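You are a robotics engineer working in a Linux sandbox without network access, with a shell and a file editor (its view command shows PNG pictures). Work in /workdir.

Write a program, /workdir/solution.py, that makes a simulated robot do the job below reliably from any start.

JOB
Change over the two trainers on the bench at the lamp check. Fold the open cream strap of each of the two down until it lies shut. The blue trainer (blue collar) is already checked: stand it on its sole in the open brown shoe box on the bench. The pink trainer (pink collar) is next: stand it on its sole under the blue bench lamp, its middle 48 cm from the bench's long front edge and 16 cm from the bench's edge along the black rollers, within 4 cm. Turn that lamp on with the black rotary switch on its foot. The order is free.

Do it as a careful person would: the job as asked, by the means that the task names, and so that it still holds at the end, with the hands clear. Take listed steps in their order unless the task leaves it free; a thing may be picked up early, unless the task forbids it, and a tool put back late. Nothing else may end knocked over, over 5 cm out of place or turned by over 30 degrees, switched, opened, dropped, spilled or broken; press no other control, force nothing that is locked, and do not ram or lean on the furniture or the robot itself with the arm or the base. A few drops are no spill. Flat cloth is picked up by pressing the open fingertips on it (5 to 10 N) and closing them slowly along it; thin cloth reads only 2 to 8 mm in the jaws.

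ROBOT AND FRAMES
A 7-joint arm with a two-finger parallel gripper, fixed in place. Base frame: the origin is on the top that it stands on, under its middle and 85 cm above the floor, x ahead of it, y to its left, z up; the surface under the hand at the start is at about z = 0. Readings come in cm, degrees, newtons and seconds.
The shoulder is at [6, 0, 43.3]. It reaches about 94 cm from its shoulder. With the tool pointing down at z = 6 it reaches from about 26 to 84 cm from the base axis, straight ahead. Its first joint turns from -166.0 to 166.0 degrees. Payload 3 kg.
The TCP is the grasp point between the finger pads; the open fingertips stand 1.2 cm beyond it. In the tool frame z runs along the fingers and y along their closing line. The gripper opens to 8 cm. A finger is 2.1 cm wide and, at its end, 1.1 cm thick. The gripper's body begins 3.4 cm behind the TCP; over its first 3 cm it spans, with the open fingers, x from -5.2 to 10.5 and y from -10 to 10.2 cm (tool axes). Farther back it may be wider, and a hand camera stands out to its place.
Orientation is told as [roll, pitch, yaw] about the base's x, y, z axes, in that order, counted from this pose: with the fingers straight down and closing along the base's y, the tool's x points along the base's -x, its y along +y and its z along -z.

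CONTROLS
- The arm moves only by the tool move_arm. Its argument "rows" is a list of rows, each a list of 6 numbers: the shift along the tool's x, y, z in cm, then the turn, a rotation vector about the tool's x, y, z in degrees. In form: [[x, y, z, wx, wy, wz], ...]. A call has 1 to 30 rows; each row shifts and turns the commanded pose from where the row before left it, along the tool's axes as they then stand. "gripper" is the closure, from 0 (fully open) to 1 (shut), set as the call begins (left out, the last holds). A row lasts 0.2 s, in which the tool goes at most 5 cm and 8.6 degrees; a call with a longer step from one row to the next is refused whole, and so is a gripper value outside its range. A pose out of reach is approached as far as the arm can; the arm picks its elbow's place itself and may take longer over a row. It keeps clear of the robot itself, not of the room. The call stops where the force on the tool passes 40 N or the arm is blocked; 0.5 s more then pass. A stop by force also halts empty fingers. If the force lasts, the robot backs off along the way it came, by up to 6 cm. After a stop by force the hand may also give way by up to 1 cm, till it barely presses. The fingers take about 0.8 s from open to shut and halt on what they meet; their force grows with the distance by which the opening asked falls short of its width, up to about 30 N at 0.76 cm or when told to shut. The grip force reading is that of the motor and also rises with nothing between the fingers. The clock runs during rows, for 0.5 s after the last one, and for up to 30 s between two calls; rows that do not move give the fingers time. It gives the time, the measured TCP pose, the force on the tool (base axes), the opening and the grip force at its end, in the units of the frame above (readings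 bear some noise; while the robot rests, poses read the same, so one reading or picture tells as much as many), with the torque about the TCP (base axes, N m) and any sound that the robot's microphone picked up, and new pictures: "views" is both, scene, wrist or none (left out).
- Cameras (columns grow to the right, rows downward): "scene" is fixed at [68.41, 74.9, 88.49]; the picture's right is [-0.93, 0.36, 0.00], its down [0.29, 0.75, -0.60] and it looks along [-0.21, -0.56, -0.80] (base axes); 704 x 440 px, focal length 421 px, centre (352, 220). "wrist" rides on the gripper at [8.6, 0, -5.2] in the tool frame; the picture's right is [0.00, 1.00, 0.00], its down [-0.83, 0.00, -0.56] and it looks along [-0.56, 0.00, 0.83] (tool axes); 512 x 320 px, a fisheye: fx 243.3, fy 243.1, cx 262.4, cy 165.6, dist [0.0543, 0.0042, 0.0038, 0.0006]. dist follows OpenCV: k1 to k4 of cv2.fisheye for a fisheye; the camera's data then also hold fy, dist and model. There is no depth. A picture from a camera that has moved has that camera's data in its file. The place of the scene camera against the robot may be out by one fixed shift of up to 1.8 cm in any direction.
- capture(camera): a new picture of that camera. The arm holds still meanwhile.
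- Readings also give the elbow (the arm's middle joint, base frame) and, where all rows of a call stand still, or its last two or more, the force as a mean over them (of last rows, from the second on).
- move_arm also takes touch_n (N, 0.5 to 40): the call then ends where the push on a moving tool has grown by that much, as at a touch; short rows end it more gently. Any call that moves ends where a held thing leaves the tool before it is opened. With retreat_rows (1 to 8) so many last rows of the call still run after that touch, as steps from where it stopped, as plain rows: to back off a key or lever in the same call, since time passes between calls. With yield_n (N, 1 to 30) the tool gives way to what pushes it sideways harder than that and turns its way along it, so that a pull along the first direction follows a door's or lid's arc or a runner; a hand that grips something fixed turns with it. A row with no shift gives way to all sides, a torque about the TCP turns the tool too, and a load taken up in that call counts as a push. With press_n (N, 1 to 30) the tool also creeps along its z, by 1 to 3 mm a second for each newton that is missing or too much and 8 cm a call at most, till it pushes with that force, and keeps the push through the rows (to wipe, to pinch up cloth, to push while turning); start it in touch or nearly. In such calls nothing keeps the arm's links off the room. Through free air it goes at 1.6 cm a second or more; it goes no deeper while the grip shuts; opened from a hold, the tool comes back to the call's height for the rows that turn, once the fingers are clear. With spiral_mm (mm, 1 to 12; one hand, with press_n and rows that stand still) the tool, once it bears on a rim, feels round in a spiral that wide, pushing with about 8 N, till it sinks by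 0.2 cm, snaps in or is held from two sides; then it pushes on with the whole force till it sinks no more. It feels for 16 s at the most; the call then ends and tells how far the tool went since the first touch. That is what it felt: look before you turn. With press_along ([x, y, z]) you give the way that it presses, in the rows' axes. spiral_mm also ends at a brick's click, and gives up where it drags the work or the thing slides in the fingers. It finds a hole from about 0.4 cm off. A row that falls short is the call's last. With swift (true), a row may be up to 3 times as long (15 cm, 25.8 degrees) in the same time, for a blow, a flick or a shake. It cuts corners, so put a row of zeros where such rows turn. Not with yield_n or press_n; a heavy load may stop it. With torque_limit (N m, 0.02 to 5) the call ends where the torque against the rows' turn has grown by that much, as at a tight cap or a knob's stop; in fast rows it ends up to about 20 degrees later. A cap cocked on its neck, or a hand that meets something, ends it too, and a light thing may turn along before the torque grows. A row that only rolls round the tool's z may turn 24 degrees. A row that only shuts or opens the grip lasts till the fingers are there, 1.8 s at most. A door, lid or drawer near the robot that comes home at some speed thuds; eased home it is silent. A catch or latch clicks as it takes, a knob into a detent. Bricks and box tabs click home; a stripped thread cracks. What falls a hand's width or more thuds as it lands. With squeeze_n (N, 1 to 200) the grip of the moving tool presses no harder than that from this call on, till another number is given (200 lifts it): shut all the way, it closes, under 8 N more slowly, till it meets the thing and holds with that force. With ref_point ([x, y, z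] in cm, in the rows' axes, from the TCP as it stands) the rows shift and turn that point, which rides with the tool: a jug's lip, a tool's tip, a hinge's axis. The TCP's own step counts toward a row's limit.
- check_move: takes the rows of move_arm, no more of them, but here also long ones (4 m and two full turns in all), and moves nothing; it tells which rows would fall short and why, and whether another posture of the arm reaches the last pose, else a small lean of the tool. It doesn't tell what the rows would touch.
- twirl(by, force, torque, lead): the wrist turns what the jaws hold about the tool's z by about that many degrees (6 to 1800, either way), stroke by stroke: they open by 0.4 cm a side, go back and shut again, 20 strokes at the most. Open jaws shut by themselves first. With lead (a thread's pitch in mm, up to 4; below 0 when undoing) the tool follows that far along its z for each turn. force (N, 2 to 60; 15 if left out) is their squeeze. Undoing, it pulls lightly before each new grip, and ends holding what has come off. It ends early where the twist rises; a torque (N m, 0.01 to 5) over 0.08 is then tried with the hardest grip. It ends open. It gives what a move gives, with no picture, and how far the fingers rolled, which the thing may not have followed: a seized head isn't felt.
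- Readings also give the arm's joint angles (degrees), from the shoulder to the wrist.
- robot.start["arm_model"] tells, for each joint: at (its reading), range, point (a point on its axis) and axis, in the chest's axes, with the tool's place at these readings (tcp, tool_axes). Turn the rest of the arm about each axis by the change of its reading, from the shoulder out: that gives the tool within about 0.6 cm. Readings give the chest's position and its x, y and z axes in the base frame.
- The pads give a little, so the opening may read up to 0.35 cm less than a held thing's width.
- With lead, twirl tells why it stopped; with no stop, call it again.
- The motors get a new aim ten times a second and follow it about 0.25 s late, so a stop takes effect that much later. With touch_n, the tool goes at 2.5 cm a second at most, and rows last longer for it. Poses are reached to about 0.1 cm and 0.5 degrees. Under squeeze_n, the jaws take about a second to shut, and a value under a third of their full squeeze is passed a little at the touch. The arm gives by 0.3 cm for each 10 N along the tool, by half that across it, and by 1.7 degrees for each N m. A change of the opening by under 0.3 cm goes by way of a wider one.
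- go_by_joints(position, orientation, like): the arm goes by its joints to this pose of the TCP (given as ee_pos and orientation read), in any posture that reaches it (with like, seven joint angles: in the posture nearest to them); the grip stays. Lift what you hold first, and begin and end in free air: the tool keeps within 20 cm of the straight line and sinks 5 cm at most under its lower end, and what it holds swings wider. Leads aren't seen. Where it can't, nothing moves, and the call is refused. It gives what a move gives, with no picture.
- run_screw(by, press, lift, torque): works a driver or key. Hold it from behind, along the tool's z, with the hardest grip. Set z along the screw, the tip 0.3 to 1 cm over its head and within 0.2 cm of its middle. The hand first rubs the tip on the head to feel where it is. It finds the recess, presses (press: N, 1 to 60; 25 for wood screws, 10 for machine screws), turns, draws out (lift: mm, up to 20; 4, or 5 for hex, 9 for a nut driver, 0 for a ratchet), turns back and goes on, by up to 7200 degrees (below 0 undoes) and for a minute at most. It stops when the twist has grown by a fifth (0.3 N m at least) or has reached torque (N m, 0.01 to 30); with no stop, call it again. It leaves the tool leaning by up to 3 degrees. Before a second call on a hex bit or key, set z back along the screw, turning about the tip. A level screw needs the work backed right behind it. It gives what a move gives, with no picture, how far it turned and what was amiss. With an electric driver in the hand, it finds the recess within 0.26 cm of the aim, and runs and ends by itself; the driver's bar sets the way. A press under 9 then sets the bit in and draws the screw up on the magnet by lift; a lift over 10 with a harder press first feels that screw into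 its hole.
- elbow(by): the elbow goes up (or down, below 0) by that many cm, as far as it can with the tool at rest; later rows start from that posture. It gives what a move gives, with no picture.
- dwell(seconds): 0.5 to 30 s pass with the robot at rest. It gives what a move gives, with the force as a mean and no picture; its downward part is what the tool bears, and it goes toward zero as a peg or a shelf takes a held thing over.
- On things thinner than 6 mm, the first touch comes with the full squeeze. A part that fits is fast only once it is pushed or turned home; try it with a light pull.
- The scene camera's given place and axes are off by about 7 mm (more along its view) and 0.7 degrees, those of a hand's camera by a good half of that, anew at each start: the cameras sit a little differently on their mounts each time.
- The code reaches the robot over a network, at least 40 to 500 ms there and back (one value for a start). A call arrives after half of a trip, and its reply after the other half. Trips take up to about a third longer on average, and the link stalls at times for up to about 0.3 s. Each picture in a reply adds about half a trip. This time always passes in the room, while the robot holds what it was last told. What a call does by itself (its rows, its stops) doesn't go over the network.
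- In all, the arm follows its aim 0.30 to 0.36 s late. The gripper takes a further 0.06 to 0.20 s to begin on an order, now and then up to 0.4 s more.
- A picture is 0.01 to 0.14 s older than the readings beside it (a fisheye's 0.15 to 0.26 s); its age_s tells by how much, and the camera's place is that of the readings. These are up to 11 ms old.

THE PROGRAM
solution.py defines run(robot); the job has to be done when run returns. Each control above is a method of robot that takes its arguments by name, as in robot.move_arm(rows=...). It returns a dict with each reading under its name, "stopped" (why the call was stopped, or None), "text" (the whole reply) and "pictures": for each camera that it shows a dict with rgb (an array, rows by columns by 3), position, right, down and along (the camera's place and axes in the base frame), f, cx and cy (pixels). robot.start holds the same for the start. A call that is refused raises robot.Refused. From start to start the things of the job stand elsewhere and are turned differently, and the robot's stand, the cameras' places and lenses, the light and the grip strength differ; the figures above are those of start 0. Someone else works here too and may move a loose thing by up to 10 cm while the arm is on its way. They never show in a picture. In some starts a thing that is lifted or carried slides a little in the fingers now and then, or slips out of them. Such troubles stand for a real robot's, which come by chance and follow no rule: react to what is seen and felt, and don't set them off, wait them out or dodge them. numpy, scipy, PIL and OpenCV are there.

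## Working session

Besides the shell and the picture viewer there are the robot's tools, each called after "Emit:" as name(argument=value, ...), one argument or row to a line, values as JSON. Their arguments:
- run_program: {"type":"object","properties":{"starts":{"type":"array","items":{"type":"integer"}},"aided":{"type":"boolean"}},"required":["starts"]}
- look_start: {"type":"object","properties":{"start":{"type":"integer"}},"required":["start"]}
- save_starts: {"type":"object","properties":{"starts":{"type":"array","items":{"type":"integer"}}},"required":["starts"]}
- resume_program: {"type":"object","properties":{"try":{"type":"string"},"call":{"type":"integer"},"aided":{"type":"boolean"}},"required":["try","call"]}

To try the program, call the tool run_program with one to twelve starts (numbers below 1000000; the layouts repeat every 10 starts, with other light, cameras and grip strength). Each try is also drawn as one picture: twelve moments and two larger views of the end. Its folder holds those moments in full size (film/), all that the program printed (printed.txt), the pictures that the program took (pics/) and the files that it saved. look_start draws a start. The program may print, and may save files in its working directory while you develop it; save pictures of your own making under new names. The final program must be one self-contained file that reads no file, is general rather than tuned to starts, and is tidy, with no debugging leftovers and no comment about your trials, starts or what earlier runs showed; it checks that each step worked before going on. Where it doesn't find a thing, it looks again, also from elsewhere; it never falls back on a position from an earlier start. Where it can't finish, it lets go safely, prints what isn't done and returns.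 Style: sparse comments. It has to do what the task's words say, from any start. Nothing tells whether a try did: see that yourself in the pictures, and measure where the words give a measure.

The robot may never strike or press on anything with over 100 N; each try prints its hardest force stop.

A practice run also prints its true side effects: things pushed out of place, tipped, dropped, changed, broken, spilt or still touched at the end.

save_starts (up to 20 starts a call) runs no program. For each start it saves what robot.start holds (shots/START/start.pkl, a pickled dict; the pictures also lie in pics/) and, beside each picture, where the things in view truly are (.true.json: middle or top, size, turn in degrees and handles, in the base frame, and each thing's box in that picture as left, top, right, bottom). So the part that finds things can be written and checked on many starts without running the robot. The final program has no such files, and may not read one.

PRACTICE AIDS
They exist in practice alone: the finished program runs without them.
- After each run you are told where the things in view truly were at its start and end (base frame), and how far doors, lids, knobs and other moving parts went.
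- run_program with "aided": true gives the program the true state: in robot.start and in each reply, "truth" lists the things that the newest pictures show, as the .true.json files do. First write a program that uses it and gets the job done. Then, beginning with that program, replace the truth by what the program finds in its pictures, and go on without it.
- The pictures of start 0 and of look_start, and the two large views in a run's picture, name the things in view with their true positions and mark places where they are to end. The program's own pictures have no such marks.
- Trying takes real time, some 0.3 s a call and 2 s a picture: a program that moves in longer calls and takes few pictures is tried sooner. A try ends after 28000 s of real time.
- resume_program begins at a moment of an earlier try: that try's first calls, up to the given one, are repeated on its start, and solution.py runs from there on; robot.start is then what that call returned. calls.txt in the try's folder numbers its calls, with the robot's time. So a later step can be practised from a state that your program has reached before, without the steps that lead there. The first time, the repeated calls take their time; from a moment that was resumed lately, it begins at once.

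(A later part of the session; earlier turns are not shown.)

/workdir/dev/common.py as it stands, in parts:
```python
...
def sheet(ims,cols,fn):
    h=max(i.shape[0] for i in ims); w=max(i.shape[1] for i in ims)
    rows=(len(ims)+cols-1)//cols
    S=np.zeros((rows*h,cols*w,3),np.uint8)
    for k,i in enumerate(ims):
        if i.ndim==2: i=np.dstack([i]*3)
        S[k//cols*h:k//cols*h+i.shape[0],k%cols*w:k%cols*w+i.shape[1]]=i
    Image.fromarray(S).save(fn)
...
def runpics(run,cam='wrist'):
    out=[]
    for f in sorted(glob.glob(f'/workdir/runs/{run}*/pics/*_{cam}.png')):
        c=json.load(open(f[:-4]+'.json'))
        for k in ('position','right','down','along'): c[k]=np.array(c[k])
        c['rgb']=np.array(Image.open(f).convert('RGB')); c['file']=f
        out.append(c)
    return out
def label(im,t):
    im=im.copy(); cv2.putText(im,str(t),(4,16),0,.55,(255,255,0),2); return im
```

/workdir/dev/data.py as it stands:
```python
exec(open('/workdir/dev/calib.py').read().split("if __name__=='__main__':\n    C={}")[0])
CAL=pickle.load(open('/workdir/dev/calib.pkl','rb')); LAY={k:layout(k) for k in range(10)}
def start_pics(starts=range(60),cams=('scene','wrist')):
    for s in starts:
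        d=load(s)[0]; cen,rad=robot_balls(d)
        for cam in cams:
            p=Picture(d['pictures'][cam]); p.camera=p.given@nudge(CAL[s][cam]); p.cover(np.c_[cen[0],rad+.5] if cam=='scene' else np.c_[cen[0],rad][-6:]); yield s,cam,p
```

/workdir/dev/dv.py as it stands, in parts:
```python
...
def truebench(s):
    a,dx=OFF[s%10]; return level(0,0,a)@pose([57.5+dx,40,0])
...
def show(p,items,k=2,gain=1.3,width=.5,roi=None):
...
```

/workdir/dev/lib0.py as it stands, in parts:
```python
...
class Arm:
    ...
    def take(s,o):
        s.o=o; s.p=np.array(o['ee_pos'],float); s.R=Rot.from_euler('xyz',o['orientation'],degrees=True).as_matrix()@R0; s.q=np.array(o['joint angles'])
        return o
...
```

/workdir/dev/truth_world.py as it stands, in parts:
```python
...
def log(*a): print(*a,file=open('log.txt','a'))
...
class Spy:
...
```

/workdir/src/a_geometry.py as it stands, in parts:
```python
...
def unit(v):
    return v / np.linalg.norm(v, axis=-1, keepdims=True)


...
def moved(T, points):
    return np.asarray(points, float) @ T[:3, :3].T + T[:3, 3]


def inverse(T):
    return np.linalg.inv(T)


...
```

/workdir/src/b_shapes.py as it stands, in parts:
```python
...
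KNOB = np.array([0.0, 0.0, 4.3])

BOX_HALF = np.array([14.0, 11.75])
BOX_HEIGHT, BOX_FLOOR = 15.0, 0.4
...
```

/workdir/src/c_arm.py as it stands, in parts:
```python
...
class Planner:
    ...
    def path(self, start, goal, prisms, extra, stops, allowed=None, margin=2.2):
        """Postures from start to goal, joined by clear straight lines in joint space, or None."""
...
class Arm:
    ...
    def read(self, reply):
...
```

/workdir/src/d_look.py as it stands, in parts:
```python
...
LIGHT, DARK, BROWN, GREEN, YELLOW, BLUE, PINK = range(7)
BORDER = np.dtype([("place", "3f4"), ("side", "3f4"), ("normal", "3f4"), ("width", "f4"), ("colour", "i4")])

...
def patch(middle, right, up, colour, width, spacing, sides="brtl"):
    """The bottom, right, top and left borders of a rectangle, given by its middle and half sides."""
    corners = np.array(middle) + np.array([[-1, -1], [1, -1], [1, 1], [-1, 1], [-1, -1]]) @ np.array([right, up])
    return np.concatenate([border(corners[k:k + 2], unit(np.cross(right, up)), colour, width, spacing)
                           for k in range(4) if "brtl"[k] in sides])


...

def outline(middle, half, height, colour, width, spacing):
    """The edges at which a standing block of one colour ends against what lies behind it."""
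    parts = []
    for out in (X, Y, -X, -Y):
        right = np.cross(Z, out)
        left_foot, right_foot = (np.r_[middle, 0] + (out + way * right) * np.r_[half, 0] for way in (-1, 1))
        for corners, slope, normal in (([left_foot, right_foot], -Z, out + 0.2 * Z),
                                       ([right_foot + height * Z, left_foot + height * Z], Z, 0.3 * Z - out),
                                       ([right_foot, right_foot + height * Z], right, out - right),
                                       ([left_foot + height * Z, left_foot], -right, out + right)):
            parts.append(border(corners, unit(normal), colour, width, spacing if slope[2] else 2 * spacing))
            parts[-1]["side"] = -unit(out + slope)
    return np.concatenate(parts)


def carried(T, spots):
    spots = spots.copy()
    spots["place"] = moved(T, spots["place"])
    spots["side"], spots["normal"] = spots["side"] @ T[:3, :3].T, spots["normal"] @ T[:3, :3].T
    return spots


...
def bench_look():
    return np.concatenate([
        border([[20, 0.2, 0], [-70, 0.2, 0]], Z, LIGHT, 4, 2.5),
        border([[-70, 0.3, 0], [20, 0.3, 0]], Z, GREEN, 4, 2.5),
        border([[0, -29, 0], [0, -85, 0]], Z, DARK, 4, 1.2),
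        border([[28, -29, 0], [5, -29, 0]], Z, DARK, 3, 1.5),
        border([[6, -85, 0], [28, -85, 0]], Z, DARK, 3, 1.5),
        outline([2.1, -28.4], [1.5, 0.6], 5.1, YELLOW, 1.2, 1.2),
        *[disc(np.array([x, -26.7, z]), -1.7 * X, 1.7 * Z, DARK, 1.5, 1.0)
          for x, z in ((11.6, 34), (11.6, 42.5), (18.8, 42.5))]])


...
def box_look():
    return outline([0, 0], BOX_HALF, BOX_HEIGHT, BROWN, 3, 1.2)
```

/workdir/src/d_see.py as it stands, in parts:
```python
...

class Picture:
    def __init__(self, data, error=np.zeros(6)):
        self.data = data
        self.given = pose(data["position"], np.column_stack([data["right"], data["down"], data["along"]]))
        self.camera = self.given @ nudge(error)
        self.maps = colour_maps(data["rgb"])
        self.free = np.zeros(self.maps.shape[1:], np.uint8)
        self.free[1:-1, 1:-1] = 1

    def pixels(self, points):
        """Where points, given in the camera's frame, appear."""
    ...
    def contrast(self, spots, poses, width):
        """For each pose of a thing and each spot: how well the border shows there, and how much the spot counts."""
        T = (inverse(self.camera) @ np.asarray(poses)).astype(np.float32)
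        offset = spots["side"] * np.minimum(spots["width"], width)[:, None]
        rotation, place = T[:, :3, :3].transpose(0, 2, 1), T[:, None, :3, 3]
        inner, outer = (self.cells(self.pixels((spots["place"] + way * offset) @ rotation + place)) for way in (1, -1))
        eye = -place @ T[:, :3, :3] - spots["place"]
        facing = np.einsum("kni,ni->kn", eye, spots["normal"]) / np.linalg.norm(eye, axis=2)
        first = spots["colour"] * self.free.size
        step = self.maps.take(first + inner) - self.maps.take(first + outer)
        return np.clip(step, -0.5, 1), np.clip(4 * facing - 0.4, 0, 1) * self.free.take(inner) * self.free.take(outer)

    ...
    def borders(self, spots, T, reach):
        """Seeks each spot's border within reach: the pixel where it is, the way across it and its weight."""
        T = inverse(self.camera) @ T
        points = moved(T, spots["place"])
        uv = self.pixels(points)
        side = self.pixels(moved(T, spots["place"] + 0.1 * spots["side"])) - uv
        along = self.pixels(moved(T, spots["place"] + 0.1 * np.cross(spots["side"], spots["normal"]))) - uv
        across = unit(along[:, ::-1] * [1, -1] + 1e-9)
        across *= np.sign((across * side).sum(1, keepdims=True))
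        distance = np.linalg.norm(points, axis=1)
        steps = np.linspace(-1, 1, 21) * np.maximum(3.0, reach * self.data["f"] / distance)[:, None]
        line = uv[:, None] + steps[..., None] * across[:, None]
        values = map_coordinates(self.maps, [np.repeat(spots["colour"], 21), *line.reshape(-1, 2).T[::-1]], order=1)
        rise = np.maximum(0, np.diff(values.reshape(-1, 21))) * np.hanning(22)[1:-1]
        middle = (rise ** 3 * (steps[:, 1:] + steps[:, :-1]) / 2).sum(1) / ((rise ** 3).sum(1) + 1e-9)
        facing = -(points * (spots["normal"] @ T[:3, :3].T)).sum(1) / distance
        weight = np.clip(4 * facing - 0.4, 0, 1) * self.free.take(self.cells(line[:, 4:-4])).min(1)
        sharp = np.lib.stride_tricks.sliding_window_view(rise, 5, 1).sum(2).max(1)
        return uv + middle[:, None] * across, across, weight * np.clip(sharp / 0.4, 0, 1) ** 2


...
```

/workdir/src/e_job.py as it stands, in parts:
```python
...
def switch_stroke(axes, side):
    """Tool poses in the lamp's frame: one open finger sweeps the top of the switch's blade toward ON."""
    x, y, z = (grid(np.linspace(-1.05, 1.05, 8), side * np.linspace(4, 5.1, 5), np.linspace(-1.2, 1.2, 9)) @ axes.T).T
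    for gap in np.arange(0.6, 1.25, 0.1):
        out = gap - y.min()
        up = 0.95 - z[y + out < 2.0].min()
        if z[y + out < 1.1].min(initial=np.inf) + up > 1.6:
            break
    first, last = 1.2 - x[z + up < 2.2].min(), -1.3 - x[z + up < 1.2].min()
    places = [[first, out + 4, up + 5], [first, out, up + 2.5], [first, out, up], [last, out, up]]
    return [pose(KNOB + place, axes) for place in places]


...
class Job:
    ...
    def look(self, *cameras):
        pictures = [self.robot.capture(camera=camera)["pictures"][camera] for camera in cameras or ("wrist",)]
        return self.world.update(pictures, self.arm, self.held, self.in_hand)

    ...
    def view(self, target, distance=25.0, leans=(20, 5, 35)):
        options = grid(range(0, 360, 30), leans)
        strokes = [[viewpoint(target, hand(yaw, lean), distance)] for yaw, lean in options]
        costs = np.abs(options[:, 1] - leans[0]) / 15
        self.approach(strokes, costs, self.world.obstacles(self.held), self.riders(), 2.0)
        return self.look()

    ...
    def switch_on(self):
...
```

```bash
cd /workdir; grep -n "" runs/016_start10/log.txt | sed -n 12,75p | cut -c1-200 | sed 's/stopped in row/s/; s/the force on the tool changed by as much as was asked/touch/'; python - <<'E'
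import sys; sys.path.insert(0,'dev')
from common import *
P=runpics('016')
sheet([label(p['rgb'],p['file'][-35:]) for p in P[3:15]],3,'viz/a.png'); print(len(P))
E
```

```text
12:  18 38.8 move n8 [47.17, 26.79, 18.85] F[0.0, 0.7, -1.5] w1.17   | h110.1 [[47.3, -3.4, 6.6] -172.0 t0] h-0.0 [[45.6, 25.6, 12.6] -141.0 t0] b0.0
13:  21 41.9 move n8 [47.01, 27.0, 18.99] F[-0.1, 0.0, -2.0] w1.17   | h110.1 [[47.3, -3.4, 6.6] -172.0 t0] h-0.0 [[45.5, 25.9, 12.7] -141.0 t0] b0.0
14:  23 45.5 move n11 [47.22, 26.41, 12.96] F[-0.1, -0.5, -2.0] w1.17   | h110.1 [[47.3, -3.4, 6.6] -172.0 t0] h-0.0 [[45.7, 25.3, 6.7] -141.0 t0] b0.0
15:  24 47.2 move n1 [47.22, 26.41, 12.96] F[0.3, 0.2, 0.7] w5.99   | h110.1 [[47.3, -3.4, 6.6] -172.0 t0] h-0.0 [[45.7, 25.3, 6.6] -141.0 t0] b0.0
16:  25 48.9 move n4 [46.91, 26.79, 20.59] F[-0.1, 0.1, -0.2] w5.99   | h110.1 [[47.3, -3.4, 6.6] -172.0 t0] h-0.0 [[45.7, 25.3, 6.6] -141.0 t0] b0.0
17:  27 50.5 go_b n0 [47.12, 26.43, 19.83] F[0.4, 0.3, -0.2] w5.99   | h110.1 [[47.3, -3.4, 6.6] -172.0 t0] h-0.0 [[45.7, 25.3, 6.6] -141.0 t0] b0.0
18:  28 51.5 move n1 [47.12, 26.43, 19.82] F[0.3, 0.7, 1.1] w5.99   | h110.1 [[47.3, -3.4, 6.6] -172.0 t0] h-0.0 [[45.7, 25.3, 6.6] -141.0 t0] b0.0
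19:  29 56.1 move n18 [47.24, 26.5, 11.74] F[0.2, 0.5, 0.2] w5.99   | h110.1 [[47.3, -3.4, 6.6] -172.0 t0] h-0.0 [[45.7, 25.3, 6.6] -141.0 t0] b0.0
20:  30 57.4 move n1 [47.26, 26.43, 12.87] F[-1.3, -3.1, 2.0] w1.18  s 1: the force on the tool passed its limit at 54 N (the readi | h110.1 [[47.3, -3.4, 6.6] -172.0 t0] h-0.0 [[46.1, 25
21:  32 60.0 move n8 [47.31, 26.46, 16.77] F[-0.4, -0.8, 0.5] w0.01  s 8: the held thing left the tool; the commanded pose is now t | h110.1 [[47.3, -3.4, 6.6] -172.0 t0] h0.0 [[46.3, 25.
22:  35 63.1 move n8 [47.39, 26.61, 16.9] F[0.7, 0.0, -1.1] w0.01   | h110.1 [[47.3, -3.4, 6.6] -172.0 t0] h-0.0 [[39.4, 27.9, 6.6] -135.0 t0] b0.0
23:  37 66.0 move n7 [47.24, 26.25, 12.7] F[0.6, -0.1, 0.2] w0.01   | h110.1 [[47.3, -3.4, 6.6] -172.0 t0] h-0.0 [[39.4, 27.9, 6.6] -135.0 t0] b0.0
24:  38 67.6 move n1 [47.26, 26.24, 12.7] F[0.1, 0.9, -0.2] w6.03   | h110.1 [[47.3, -3.4, 6.6] -172.0 t0] h-0.0 [[39.4, 27.9, 6.6] -135.0 t0] b0.0
25:  39 69.3 move n4 [47.11, 26.42, 19.76] F[-0.8, 0.0, 0.5] w6.03   | h110.1 [[47.3, -3.4, 6.6] -172.0 t0] h-0.0 [[39.4, 27.9, 6.6] -135.0 t0] b0.0
26:  41 71.1 go_b n0 [41.4, 29.92, 18.64] F[-0.5, 0.7, 0.2] w6.03   | h110.1 [[47.3, -3.4, 6.6] -172.0 t0] h-0.0 [[39.4, 27.9, 6.6] -135.0 t0] b0.0
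27:  42 72.4 move n1 [41.4, 29.89, 18.61] F[0.1, -0.1, -0.2] w8.0   | h110.1 [[47.3, -3.4, 6.6] -172.0 t0] h-0.0 [[39.4, 27.9, 6.6] -135.0 t0] b0.0
28:  43 76.8 move n18 [41.29, 29.91, 10.62] F[-0.8, -0.3, -0.6] w8.0   | h110.1 [[47.3, -3.4, 6.6] -172.0 t0] h-0.0 [[39.4, 27.9, 6.6] -135.0 t0] b0.0
29:  44 79.0 move n1 [41.41, 29.97, 10.96] F[-1.6, -0.4, 9.8] w4.79   | h110.1 [[47.3, -3.4, 6.6] -172.0 t0] h-0.0 [[39.3, 28.0, 6.6] -135.0 t0] b0.0
30:  46 82.2 move n8 [41.44, 29.91, 16.61] F[0.7, -0.1, -0.3] w0.01  s 8: the held thing left the tool; the commanded pose is now t | h110.1 [[47.3, -3.4, 6.6] -172.0 t0] h-0.0 [[39.3, 28
31:  49 85.3 move n8 [41.36, 30.16, 16.47] F[0.5, 0.5, 0.3] w0.01   | h110.1 [[47.3, -3.4, 6.6] -172.0 t0] h-0.0 [[39.3, 28.0, 6.6] -135.0 t0] b0.0
32:  51 87.7 move n10 [41.52, 29.82, 14.49] F[-0.7, -0.3, 1.0] w0.01  s 6: touch; th | h110.1 [[47.3, -3.4, 6.6] -172.0 t0] h-0.0 [[39.3, 2
33:  52 89.5 move n1 [41.5, 29.8, 14.46] F[0.3, 0.2, -0.2] w7.98   | h110.1 [[47.3, -3.4, 6.6] -172.0 t0] h-0.0 [[39.3, 28.0, 6.6] -135.0 t0] b0.0
34:  53 91.0 move n3 [41.29, 29.8, 18.68] F[0.3, 0.1, -0.3] w7.98   | h110.1 [[47.3, -3.4, 6.6] -172.0 t0] h-0.0 [[39.3, 28.0, 6.6] -135.0 t0] b0.0
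35:  55 93.3 go_b n0 [41.15, 29.64, 19.18] F[-0.5, -0.4, 0.3] w7.98   | h110.1 [[47.3, -3.4, 6.6] -172.0 t0] h-0.0 [[39.3, 28.0, 6.6] -135.0 t0] b0.0
36:  56 95.1 go_b n0 [40.96, 29.52, 19.66] F[0.5, 0.5, -0.3] w7.98   | h110.1 [[47.3, -3.4, 6.6] -172.0 t0] h-0.0 [[39.3, 28.0, 6.6] -135.0 t0] b0.0
37:  57 96.9 go_b n0 [40.7, 29.38, 20.22] F[-0.6, -1.3, 0.5] w7.98   | h110.1 [[47.3, -3.4, 6.6] -172.0 t0] h-0.0 [[39.3, 28.0, 6.6] -135.0 t0] b0.0
38:  58 98.4 move n1 [40.7, 29.38, 20.21] F[0.2, 0.5, -0.4] w5.02   | h110.1 [[47.3, -3.4, 6.6] -172.0 t0] h-0.0 [[39.3, 28.0, 6.6] -135.0 t0] b0.0
39:  59 102.9 move n18 [40.75, 29.4, 12.28] F[1.1, 0.2, 0.8] w5.02   | h110.1 [[47.3, -3.4, 6.6] -172.0 t0] h-0.0 [[39.3, 28.0, 6.6] -135.0 t0] b0.0
40:  60 104.4 move n1 [40.8, 29.46, 12.38] F[0.6, 0.8, 3.6] w1.88   | h110.1 [[47.3, -3.4, 6.6] -172.0 t0] h-0.0 [[39.3, 28.1, 6.7] -134.0 t1] b0.0
41:  62 107.3 move n8 [40.81, 29.35, 18.21] F[0.6, 0.9, -2.4] w1.88   | h110.1 [[47.3, -3.4, 6.6] -172.0 t0] h-0.0 [[39.4, 28.0, 12.5] -134.0 t1] b0.0
42:  65 110.5 move n8 [40.76, 29.35, 18.21] F[-0.1, 0.1, -2.2] w1.88   | h110.1 [[47.3, -3.4, 6.6] -172.0 t0] h-0.0 [[39.4, 28.0, 12.5] -134.0 t1] b0.0
43:  67 114.2 move n10 [40.7, 29.53, 12.88] F[0.3, -0.8, -2.1] w1.86  s 10: touch; t | h110.1 [[47.3, -3.4, 6.6] -172.0 t0] h-0.0 [[39.5, 2
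44:  68 115.7 move n1 [40.71, 29.53, 12.89] F[-0.1, 0.4, -0.9] w5.04   | h110.1 [[47.3, -3.4, 6.6] -172.0 t0] h-0.0 [[39.9, 28.7, 6.6] -135.0 t0] b0.0
45:  69 117.4 move n4 [40.68, 29.53, 20.33] F[0.9, -0.4, -0.5] w5.04   | h110.1 [[47.3, -3.4, 6.6] -172.0 t0] h-0.0 [[39.9, 28.7, 6.6] -135.0 t0] b0.0
46:  71 120.1 go_b n0 [42.75, 31.54, 18.6] F[-0.4, -0.3, -0.5] w5.04   | h110.1 [[47.3, -3.4, 6.6] -172.0 t0] h-0.0 [[39.9, 28.7, 6.6] -135.0 t0] b0.0
47:  72 122.2 go_b n0 [44.72, 33.51, 16.74] F[0.2, 1.0, 0.0] w5.04   | h110.1 [[47.3, -3.4, 6.6] -172.0 t0] h-0.0 [[39.9, 28.7, 6.6] -135.0 t0] b0.0
48:  73 123.5 move n1 [44.72, 33.51, 16.74] F[0.1, -0.4, 0.1] w8.0   | h110.1 [[47.3, -3.4, 6.6] -172.0 t0] h-0.0 [[39.9, 28.7, 6.6] -135.0 t0] b0.0
49:  74 128.0 move n18 [44.74, 33.52, 8.5] F[0.9, -0.2, 0.4] w8.0   | h110.1 [[47.3, -3.4, 6.6] -172.0 t0] h-0.0 [[39.9, 28.7, 6.6] -135.0 t0] b0.0
50:  75 130.1 move n1 [44.77, 33.52, 8.52] F[0.0, 1.1, 0.3] w5.6   | h110.1 [[47.3, -3.4, 6.6] -172.0 t0] h-0.0 [[39.9, 28.7, 6.6] -135.0 t0] b0.0
51:  77 132.9 move n8 [44.81, 33.53, 14.63] F[-0.9, 0.6, -1.6] w5.6   | h110.1 [[47.3, -3.4, 6.6] -172.0 t0] h-0.0 [[39.9, 28.7, 12.7] -135.0 t0] b0.0
52:  80 136.1 move n8 [44.82, 33.46, 14.68] F[0.0, -0.3, -1.4] w5.6   | h110.1 [[47.3, -3.4, 6.6] -172.0 t0] h-0.0 [[39.9, 28.6, 12.7] -135.0 t1] b0.0
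53:  82 139.8 move n11 [44.7, 33.58, 8.6] F[-1.0, -0.2, -2.5] w5.6   | h110.1 [[47.3, -3.4, 6.6] -172.0 t0] h-0.0 [[39.8, 28.8, 6.7] -134.0 t0] b0.0
54:  83 141.1 move n1 [44.68, 33.57, 8.58] F[-1.0, -0.1, 1.0] w7.99   | h110.1 [[47.3, -3.4, 6.6] -172.0 t0] h-0.0 [[39.8, 28.8, 6.6] -134.0 t0] b0.0
55:  84 143.1 move n5 [44.69, 33.53, 16.65] F[1.4, 0.1, 0.8] w7.99   | h110.1 [[47.3, -3.4, 6.6] -172.0 t0] h-0.0 [[39.8, 28.8, 6.6] -134.0 t0] b0.0
56:  86 145.0 go_b n0 [43.89, 33.06, 17.3] F[0.5, 1.1, 0.1] w7.99   | h110.1 [[47.3, -3.4, 6.6] -172.0 t0] h-0.0 [[39.8, 28.8, 6.6] -134.0 t0] b0.0
57:  87 146.1 move n1 [43.92, 33.06, 17.29] F[0.0, -0.2, 0.2] w7.99   | h110.1 [[47.3, -3.4, 6.6] -172.0 t0] h-0.0 [[39.8, 28.8, 6.6] -134.0 t0] b0.0
58:  88 150.6 move n18 [44.88, 34.07, 9.39] F[0.5, -0.5, -0.2] w7.99   | h110.1 [[47.3, -3.4, 6.6] -172.0 t0] h-0.0 [[39.8, 28.8, 6.6] -134.0 t0] b0.0
59:  89 152.8 move n1 [44.9, 34.04, 9.38] F[0.4, -1.0, -0.1] w5.33   | h110.1 [[47.3, -3.4, 6.6] -172.0 t0] h-0.0 [[39.7, 28.9, 6.7] -134.0 t0] b0.0
60:  91 155.6 move n8 [44.9, 33.92, 15.38] F[0.0, -0.4, -2.1] w5.33   | h110.1 [[47.3, -3.4, 6.6] -172.0 t0] h-0.0 [[39.7, 28.7, 12.7] -134.0 t0] b0.0
61:  94 158.8 move n8 [44.71, 33.91, 15.46] F[0.5, 0.9, -2.7] w5.33   | h110.1 [[47.3, -3.4, 6.6] -172.0 t0] h-0.0 [[39.6, 28.7, 12.7] -134.0 t1] b0.0
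62:  96 162.4 move n11 [44.88, 34.13, 9.42] F[-1.5, -0.6, -0.1] w5.33   | h110.1 [[47.3, -3.4, 6.6] -172.0 t0] h-0.0 [[39.7, 28.9, 6.7] -134.0 t0] b0.0
63:  97 163.7 move n1 [44.88, 34.13, 9.4] F[0.1, 0.2, 0.4] w8.02   | h110.1 [[47.3, -3.4, 6.6] -172.0 t0] h-0.0 [[39.8, 28.9, 6.6] -134.0 t0] b0.0
64:  98 165.5 move n5 [44.13, 33.04, 17.19] F[-0.1, 0.1, 0.5] w8.02   | h110.1 [[47.3, -3.4, 6.6] -172.0 t0] h-0.0 [[39.8, 28.9, 6.6] -134.0 t0] b0.0
65:  100 167.5 go_b n0 [46.74, 37.87, 22.31] F[0.7, 0.3, -0.5] w8.02   | h110.1 [[47.3, -3.4, 6.6] -172.0 t0] h-0.0 [[39.8, 28.9, 6.6] -134.0 t0] b0.0
66:  101 169.1 go_b n0 [46.02, 32.97, 16.83] F[0.4, 0.4, 0.3] w8.02   | h110.1 [[47.3, -3.4, 6.6] -172.0 t0] h-0.0 [[39.8, 28.9, 6.6] -134.0 t0] b0.0
67:  102 170.2 move n1 [46.01, 32.94, 16.84] F[0.3, 0.3, -0.3] w8.02   | h110.1 [[47.3, -3.4, 6.6] -172.0 t0] h-0.0 [[39.8, 28.9, 6.6] -134.0 t0] b0.0
68:  103 174.7 move n18 [43.87, 33.3, 8.99] F[0.0, 0.4, 0.3] w8.02   | h110.1 [[47.3, -3.4, 6.6] -172.0 t0] h-0.0 [[39.8, 28.9, 6.6] -134.0 t0] b0.0
69:  104 176.8 move n1 [43.93, 33.3, 9.11] F[1.5, 1.6, 1.9] w5.81   | h110.1 [[47.3, -3.4, 6.6] -172.0 t0] h-0.0 [[39.5, 29.2, 6.7] -133.0 t1] b0.0
70:  106 179.6 move n8 [44.01, 33.19, 15.13] F[0.0, -0.1, -1.7] w5.77   | h110.1 [[47.3, -3.4, 6.6] -172.0 t0] h-0.0 [[39.4, 29.1, 12.7] -134.0 t2] b0.0
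71:  109 182.8 move n8 [43.95, 33.21, 15.0] F[0.0, 0.3, -2.9] w5.64   | h110.1 [[47.3, -3.4, 6.6] -172.0 t0] h-0.0 [[39.3, 29.7, 11.3] -139.0 t13] b0.0
72:  111 186.6 move n10 [44.09, 33.51, 9.61] F[0.1, 0.6, -1.1] w5.63  s 10: touch; t | h110.1 [[47.3, -3.4, 6.6] -172.0 t0] h-0.0 [[39.3, 2
73:  112 187.8 move n1 [44.1, 33.51, 9.62] F[-0.4, 0.1, -0.5] w8.02   | h110.1 [[47.3, -3.4, 6.6] -172.0 t0] h-0.0 [[39.0, 29.9, 6.6] -137.0 t0] b0.0
74:  113 189.5 move n4 [45.98, 32.82, 16.79] F[0.9, -0.1, -0.2] w8.02   | h110.1 [[47.3, -3.4, 6.6] -172.0 t0] h-0.0 [[39.0, 29.9, 6.6] -137.0 t0] b0.0
75:  115 192.0 go_b n0 [43.19, 36.02, 16.81] F[0.4, -0.2, 0.5] w8.02   | h110.1 [[47.3, -3.4, 6.6] -172.0 t0] h-0.0 [[39.0, 29.9, 6.6] -137.0 t0] b0.0
15
```

View /workdir/viz/a.png

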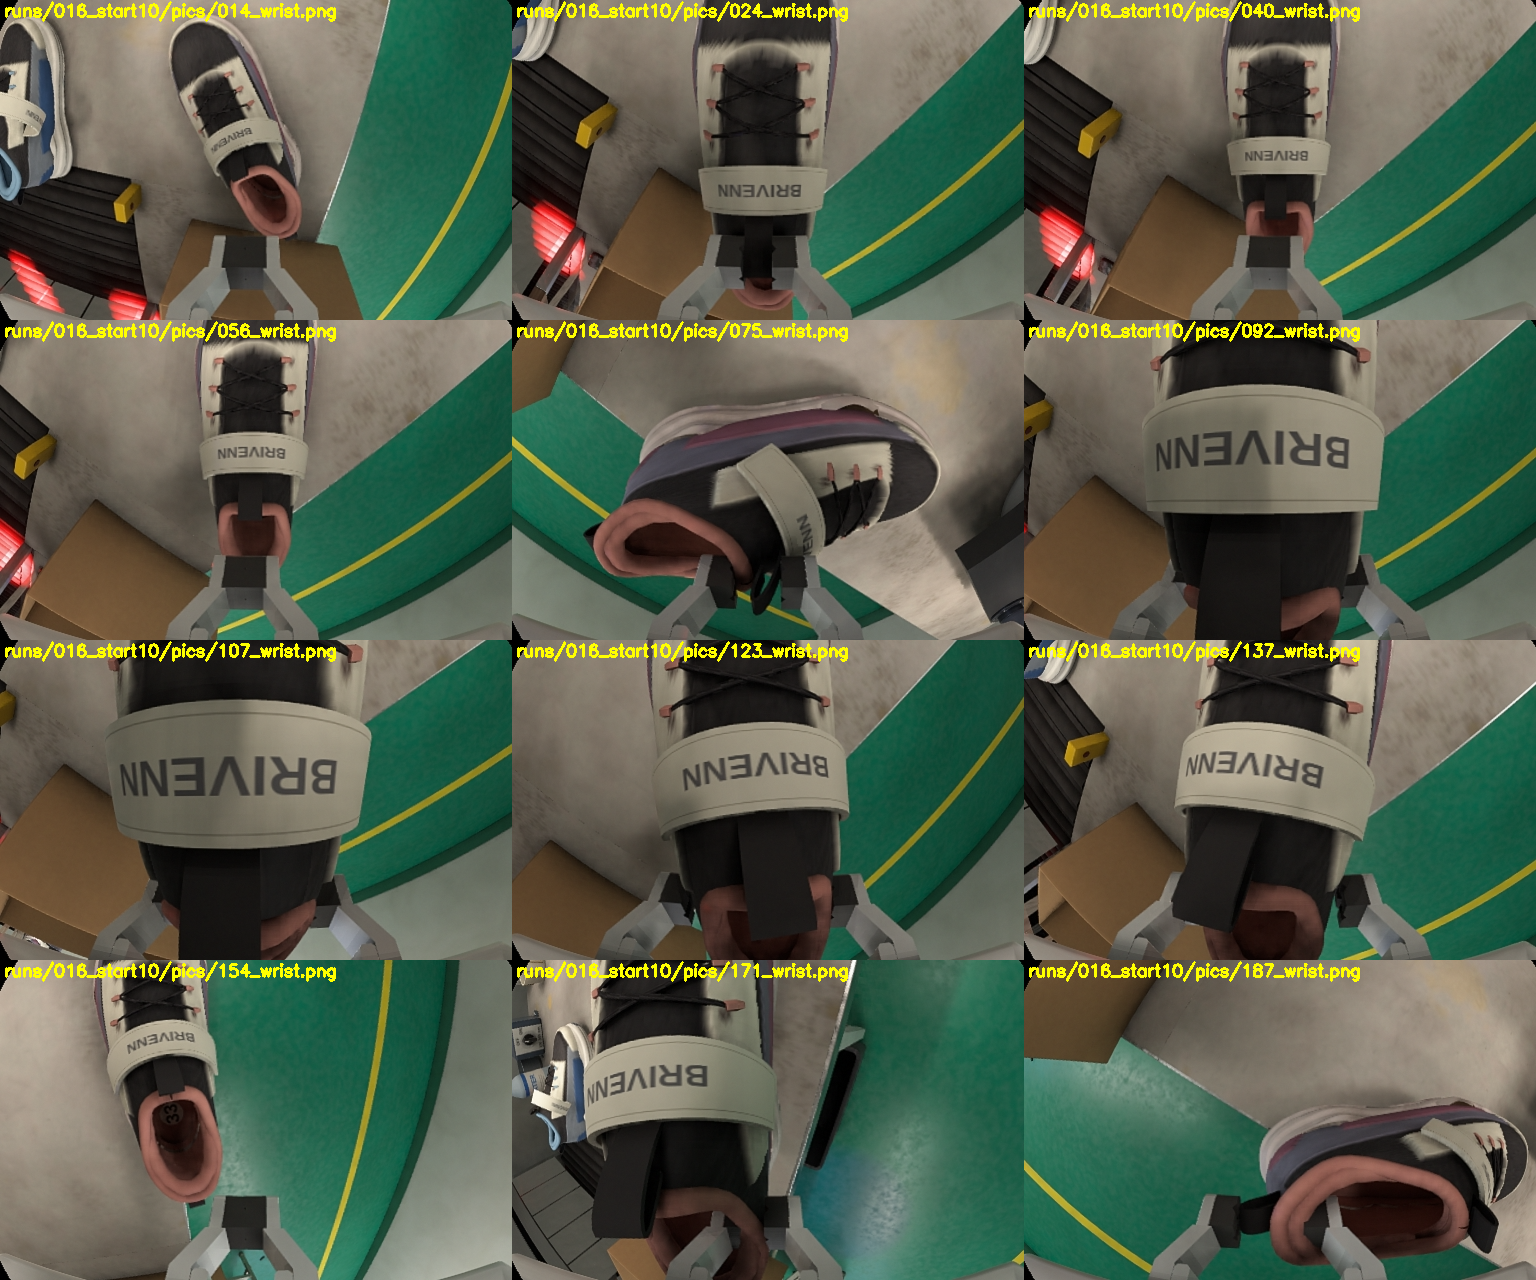

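```bash
cd /workdir; sed -i 's/up = 0.95 - z\[y + out < 2.0\]/up = 0.8 - z[y + out < 2.0]/; s/if z\[y + out < 1.1\]/if z[y + out < 1.2]/' src/e_job.py
cat > dev/main2.py <<'E'
def run(robot):
    global SPY
    SPY=Spy(robot); j=Job(SPY); w=j.world; a=j.arm
    try:
        j.view(moved(w.bench,[0,-22,0]),38,(15,0,30))
        f=a.follow
        def follow(p,*x,**k):
            r=f(p,*x,**k); log('     lampframe',(inverse(w.poses['lamp'])@a.pose)[:3,3]-KNOB)
            if k.get('touch_n')==12: j.look('wrist')
            return r
        a.follow=follow
        j.switch_on()
        j.view(moved(w.bench,[-15,-55,0]),34,(30,15,45)); j.look('scene')
    except Trouble as e: print(e)
    pickle.dump(SPY.rec,open('rec.pkl','wb'))
E
cat src/a_geometry.py src/b_shapes.py src/c_arm.py src/e_job.py dev/truth_world.py dev/main2.py > solution.py
```

```text
(no output)
```

Emit:
run_program(
  starts=[8],
  aided=true,
)

```text
start 8: the program ran to its end; ended at 75 s after 38 calls; force stops 0; side effects: none; picture: runs/017_start8/film.png
truly, at the start (base frame, cm): hook-and-loop strap middle [26.9, 43.6, 9.6], turned to 110.1 degrees (shut 0.0, open 120.0); left trainer middle [32.3, 39.4, 6.6], turned -123.0 degrees; box top [33.9, 72.1, 0.4], turned -135.0 degrees; hook-and-loop strap middle [11.3, 54.3, 9.6], turned to 110.1 degrees (shut 0.0, open 120.0); left trainer middle [16.0, 59.4, 6.6], turned -37.0 degrees; bench UV spot top [40.3, 26.2, 0.0], turned -135.0 degrees; bench lamp switch middle [55.1, 11.3, 4.3], turned to 0.0 degrees (shut 0.0, open 60.0)
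truly, at the end (base frame, cm): hook-and-loop strap middle [26.9, 43.6, 9.6], turned to 110.1 degrees (shut 0.0, open 120.0); left trainer middle [32.3, 39.4, 6.6], turned -123.0 degrees; box top [33.9, 72.1, 0.4], turned -135.0 degrees; hook-and-loop strap middle [11.3, 54.3, 9.6], turned to 110.1 degrees (shut 0.0, open 120.0); left trainer middle [16.0, 59.4, 6.6], turned -37.0 degrees; bench UV spot top [40.3, 26.2, 0.0], turned -135.0 degrees; bench lamp switch middle [55.1, 11.3, 4.3], turned to 60.0 degrees (shut 0.0, open 60.0); conveyor speed switch middle [42.5, 62.3, 34.0], turned to 0.0 degrees (shut 0.0, open 60.0); lid middle [60.5, 20.9, 14.4], turned -135.0 degrees; conveyor roller middle [57.6, 33.7, -1.7], turned to 0.0 degrees (shut 0.0, open 360.0); water bottle middle [60.5, 20.9, 7.4], turned -135.0 degrees; ledge lamp switch middle [42.5, 62.3, 42.5], turned to 60.0 degrees (shut 0.0, open 60.0); conveyor roller middle [61.2, 37.3, -1.7], turned to 0.0 degrees (shut 0.0, open 360.0); conveyor stop button middle [47.6, 67.4, 34.0], slid to -0.0 (shut 0.0, open 0.4); conveyor roller middle [64.8, 40.9, -1.7], turned to 0.0 degrees (shut 0.0, open 360.0); heater switch middle [47.6, 67.4, 42.5], turned to 60.0 degrees (shut 0.0, open 60.0)
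truly, parts that move: hook-and-loop strap turns from 0 (shut) to 120 (open) degrees: 110.1 at the start, 110.1 to 110.1 on the way, 110.1 at the end; hook-and-loop strap turns from 0 (shut) to 120 (open) degrees: 110.1 at the start, 110.1 to 110.1 on the way, 110.1 at the end; bench lamp switch turns from 0 (shut) to 60 (open) degrees: 0 at the start, 0 to 60 on the way, 60 at the end; conveyor speed switch turns from 0 (shut) to 60 (open) degrees: 0 at the start, 0 to 0 on the way, 0 at the end; ledge lamp switch turns from 0 (shut) to 60 (open) degrees: 60 at the start, 60 to 60 on the way, 60 at the end; conveyor stop button slides from 0 (shut) to 4 (open) mm: -0 at the start, -0 to -0 on the way, -0 at the end; heater switch turns from 0 (shut) to 60 (open) degrees: 60 at the start, 60 to 60 on the way, 60 at the end; conveyor start button slides from 0 (shut) to 4 (open) mm: -0 at the start, -0 to -0 on the way, -0 at the end
```

```bash
cd /workdir; cat > dev/lg <<'E'
#!/bin/bash
cat /workdir/runs/$1*/log.txt | sed 's/stopped in row/s/; s/the force on the tool changed by as much as was asked[^|]*/touch /' | cut -c1-${2:-170}
E
chmod +x dev/lg; dev/lg 017 | sed 's/|.*b\([-0-9.]*\)$/| b\1/'; python - <<'E'
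import sys; sys.path.insert(0,'dev')
from common import *
P=runpics('017'); S=runpics('017','scene')
sheet([label(p['rgb'],p['file'][-15:]) for p in P[1:3]+P[4:9:2]+P[-2:]]+[S[-1]['rgb'][20:340,100:612],S[0]['rgb'][20:340,100:612]],3,'viz/a.png'); print(len(P))
E
```

```text
  1 2.5 go_b n0 [9.71, 48.92, 32.39] F[-0.2, 0.3, -0.4] w8.0   | b0.0
  2 4.8 go_b n0 [28.7, 52.04, 30.05] F[-1.1, 0.0, 0.5] w8.0   | b0.0
  4 6.9 move n1 [28.69, 52.04, 30.04] F[-0.2, 0.3, -0.3] w8.0   | b0.0
  5 19.2 go_b n0 [14.05, 36.96, 13.18] F[0.4, 0.1, 0.0] w8.0   | b0.0
  6 21.3 go_b n0 [24.63, 29.44, 11.83] F[0.0, -0.1, -0.6] w8.0   | b0.0
  7 23.5 go_b n0 [33.34, 21.08, 11.31] F[0.4, -0.4, 0.1] w8.0   | b0.0
  8 25.7 go_b n0 [39.42, 12.71, 11.35] F[1.5, 0.0, 0.4] w8.0   | b0.0
  9 27.5 go_b n0 [50.33, 19.66, 9.57] F[0.0, 0.1, 0.4] w8.0   | b0.0
  12 33.8 move n19 [53.23, 16.84, 4.45] F[0.7, 0.3, -0.4] w8.0   | b0.0
     lampframe [2.5 6.3 0.2]
  13 35.7 move n4 [53.0, 16.7, 4.56] F[-0.6, 0.7, 0.2] w8.0   | b0.0
     lampframe [2.3 6.4 0.3]
  15 38.7 move n5 [52.57, 16.31, 4.59] F[0.1, 0.1, 0.4] w7.99   | b0.6
     lampframe [1.7 6.4 0.3]
  17 40.9 move n3 [52.36, 16.05, 4.54] F[1.1, 1.4, 4.0] w8.0   | b11.0
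     lampframe [1.4 6.4 0.2]
  19 43.5 move n4 [52.06, 15.69, 4.49] F[0.9, 0.3, -0.8] w8.0 click  | b59.9
     lampframe [0.9 6.3 0.2]
  21 45.9 move n3 [51.73, 15.58, 4.61] F[0.7, -0.1, 0.3] w8.0   | b60.0
     lampframe [0.6 6.5 0.3]
  23 48.4 move n4 [51.57, 15.36, 4.69] F[2.8, 4.2, 2.3] w8.0   | b60.0
     lampframe [0.3 6.4 0.4]
  25 51.1 move n5 [51.49, 15.25, 4.76] F[1.1, 0.3, 3.2] w8.0  s 5: touch | b60.0
     lampframe [0.2 6.4 0.5]
  27 54.0 move n6 [51.79, 15.47, 7.05] F[-0.2, 0.0, -0.3] w8.0   | b60.0
     lampframe [0.5 6.3 2.8]
  28 55.8 move n3 [50.32, 19.7, 9.56] F[1.2, 0.3, -0.2] w8.0   | b60.0
     lampframe [ 2.5 10.4  5.3]
  31 64.0 go_b n0 [38.79, 18.69, 3.78] F[0.1, 0.1, 1.4] w8.0   | b60.0
  32 66.0 go_b n0 [41.86, 17.46, 8.27] F[0.5, -0.6, 0.3] w8.0   | b60.0
  33 68.1 go_b n0 [34.19, 15.78, 17.01] F[-0.1, 0.3, 0.7] w8.0   | b60.0
  34 70.2 go_b n0 [18.94, 17.15, 28.57] F[0.6, 0.5, -0.2] w8.0   | b60.0
  35 72.0 go_b n0 [27.79, 25.2, 22.41] F[0.2, -0.2, 0.0] w8.0   | b60.0
  36 73.8 go_b n0 [36.42, 36.55, 21.55] F[0.8, 0.0, -0.1] w8.0   | b60.0
12
```

View /workdir/viz/a.png

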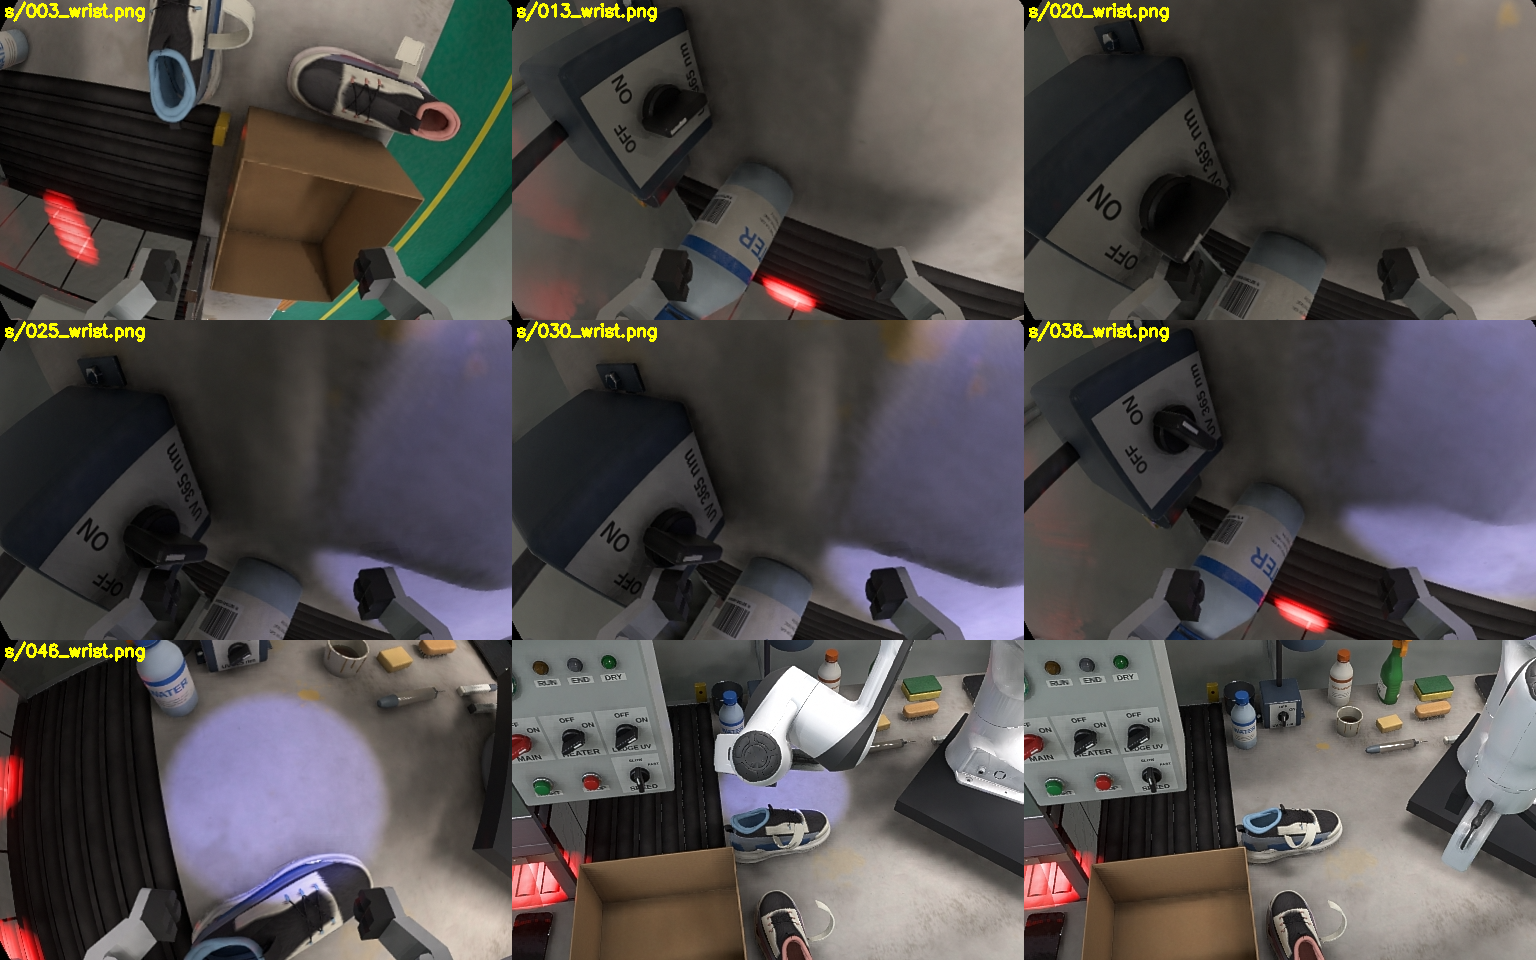

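```bash
cd /workdir; python - <<'E'
s=open('src/d_look.py').read()
s=s.replace('''("width", "f4"), ("colour", "i4")])''','''("behind", "3f4"),
                   ("width", "f4"), ("colour", "i4")])''')
a=s.index('def outline'); b=s.index('def carried')
s=s[:a]+'''def outline(middle, half, colour, width, spacing):
    """The edges of a block of one colour; each counts only where the face behind it is turned away."""
    faces = [(out, np.cross(Z, out), Z) for out in (X, Y, -X, -Y)] + [(Z, X, Y)]
    spots = np.concatenate([patch(middle + out * half, right * half, up * half, colour, width, spacing)
                            for out, right, up in faces])
    spots["behind"] = -spots["side"]
    return spots


'''+s[b:]
s=s.replace('''    spots["side"], spots["normal"] = spots["side"] @ T[:3, :3].T, spots["normal"] @ T[:3, :3].T
''','''    for way in ("side", "normal", "behind"):
        spots[way] = spots[way] @ T[:3, :3].T
''')
s=s.replace("outline([2.1, -28.4], [1.5, 0.6], 5.1, YELLOW, 1.2, 1.2)","outline([2.1, -28.4, 2.55], [1.5, 0.6, 2.55], YELLOW, 1.2, 1.0)")
s=s.replace("outline([0, 0], BOX_HALF, BOX_HEIGHT, BROWN, 3, 1.2)","outline(BOX_HALF * Z, BOX_HALF, BROWN, 3, 1.5)")
open('src/d_look.py','w').write(s)
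s=open('src/b_shapes.py').read()
s=s.replace("BOX_HALF = np.array([14.0, 11.75])","BOX_HALF = np.array([14.0, 11.75, 7.5])")
open('src/b_shapes.py','w').write(s)
s=open('src/d_see.py').read()
s=s.replace('''class Picture:''','''def facing(spots, eye):
    """How much each spot counts as seen from the eye, which is given in the spots' frame."""
    ways = unit(eye - spots["place"])
    front, back = (np.einsum("...ni,ni->...n", ways, spots[key]) for key in ("normal", "behind"))
    return np.clip(5 * front - 0.4, 0, 1) * (back <= 0)


class Picture:''')
s=s.replace('''        eye = -place @ T[:, :3, :3] - spots["place"]
        facing = np.einsum("kni,ni->kn", eye, spots["normal"]) / np.linalg.norm(eye, axis=2)
''','')
s=s.replace('''        return np.clip(step, -0.5, 1), np.clip(4 * facing - 0.4, 0, 1) * self.free.take(inner) * self.free.take(outer)''','''        weight = facing(spots, -place @ T[:, :3, :3]) * self.free.take(inner) * self.free.take(outer)
        return np.clip(step, -0.5, 1), weight''')
s=s.replace('''        facing = -(points * (spots["normal"] @ T[:3, :3].T)).sum(1) / distance
        weight = np.clip(4 * facing - 0.4, 0, 1) * self''','''        weight = facing(spots, inverse(T)[:3, 3]) * self''')
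open('src/d_see.py','w').write(s)
E
cat > dev/t_box2.py <<'E'
exec(open('/workdir/dev/data.py').read())
ims=[]
for s,cam,p in start_pics([0,8,37,9,14,22,25,46,53],('scene',)):
    T=[T for _,T,n in LAY[s%10] if n==BROWN][0]; B=truebench(s)
    c,w=p.contrast(box_look(),[T],.8); uv=p.pixels(moved(inverse(p.camera)@T,[0,0,7]))
    im=show(p,[(box_look(),T)],k=1.5,width=.8,roi=(uv[0]-130,uv[1]-110,260,220)); m=p.maps[BROWN]
    m=cv2.resize(cv2.copyMakeBorder(m,400,400,400,400,0)[int(uv[1])+290:int(uv[1])+510,int(uv[0])+270:int(uv[0])+530],None,fx=1.5,fy=1.5)
    ims+=[label(im,f'{s} {(c*w).sum()/w.sum():.2f} n{w.sum():.0f}/{w.size}'),(m*255).astype(np.uint8)]
sheet(ims[:16],4,'viz/a.png')
E
export OMP_NUM_THREADS=1; python dev/t_box2.py
```

```text
(no output)
```

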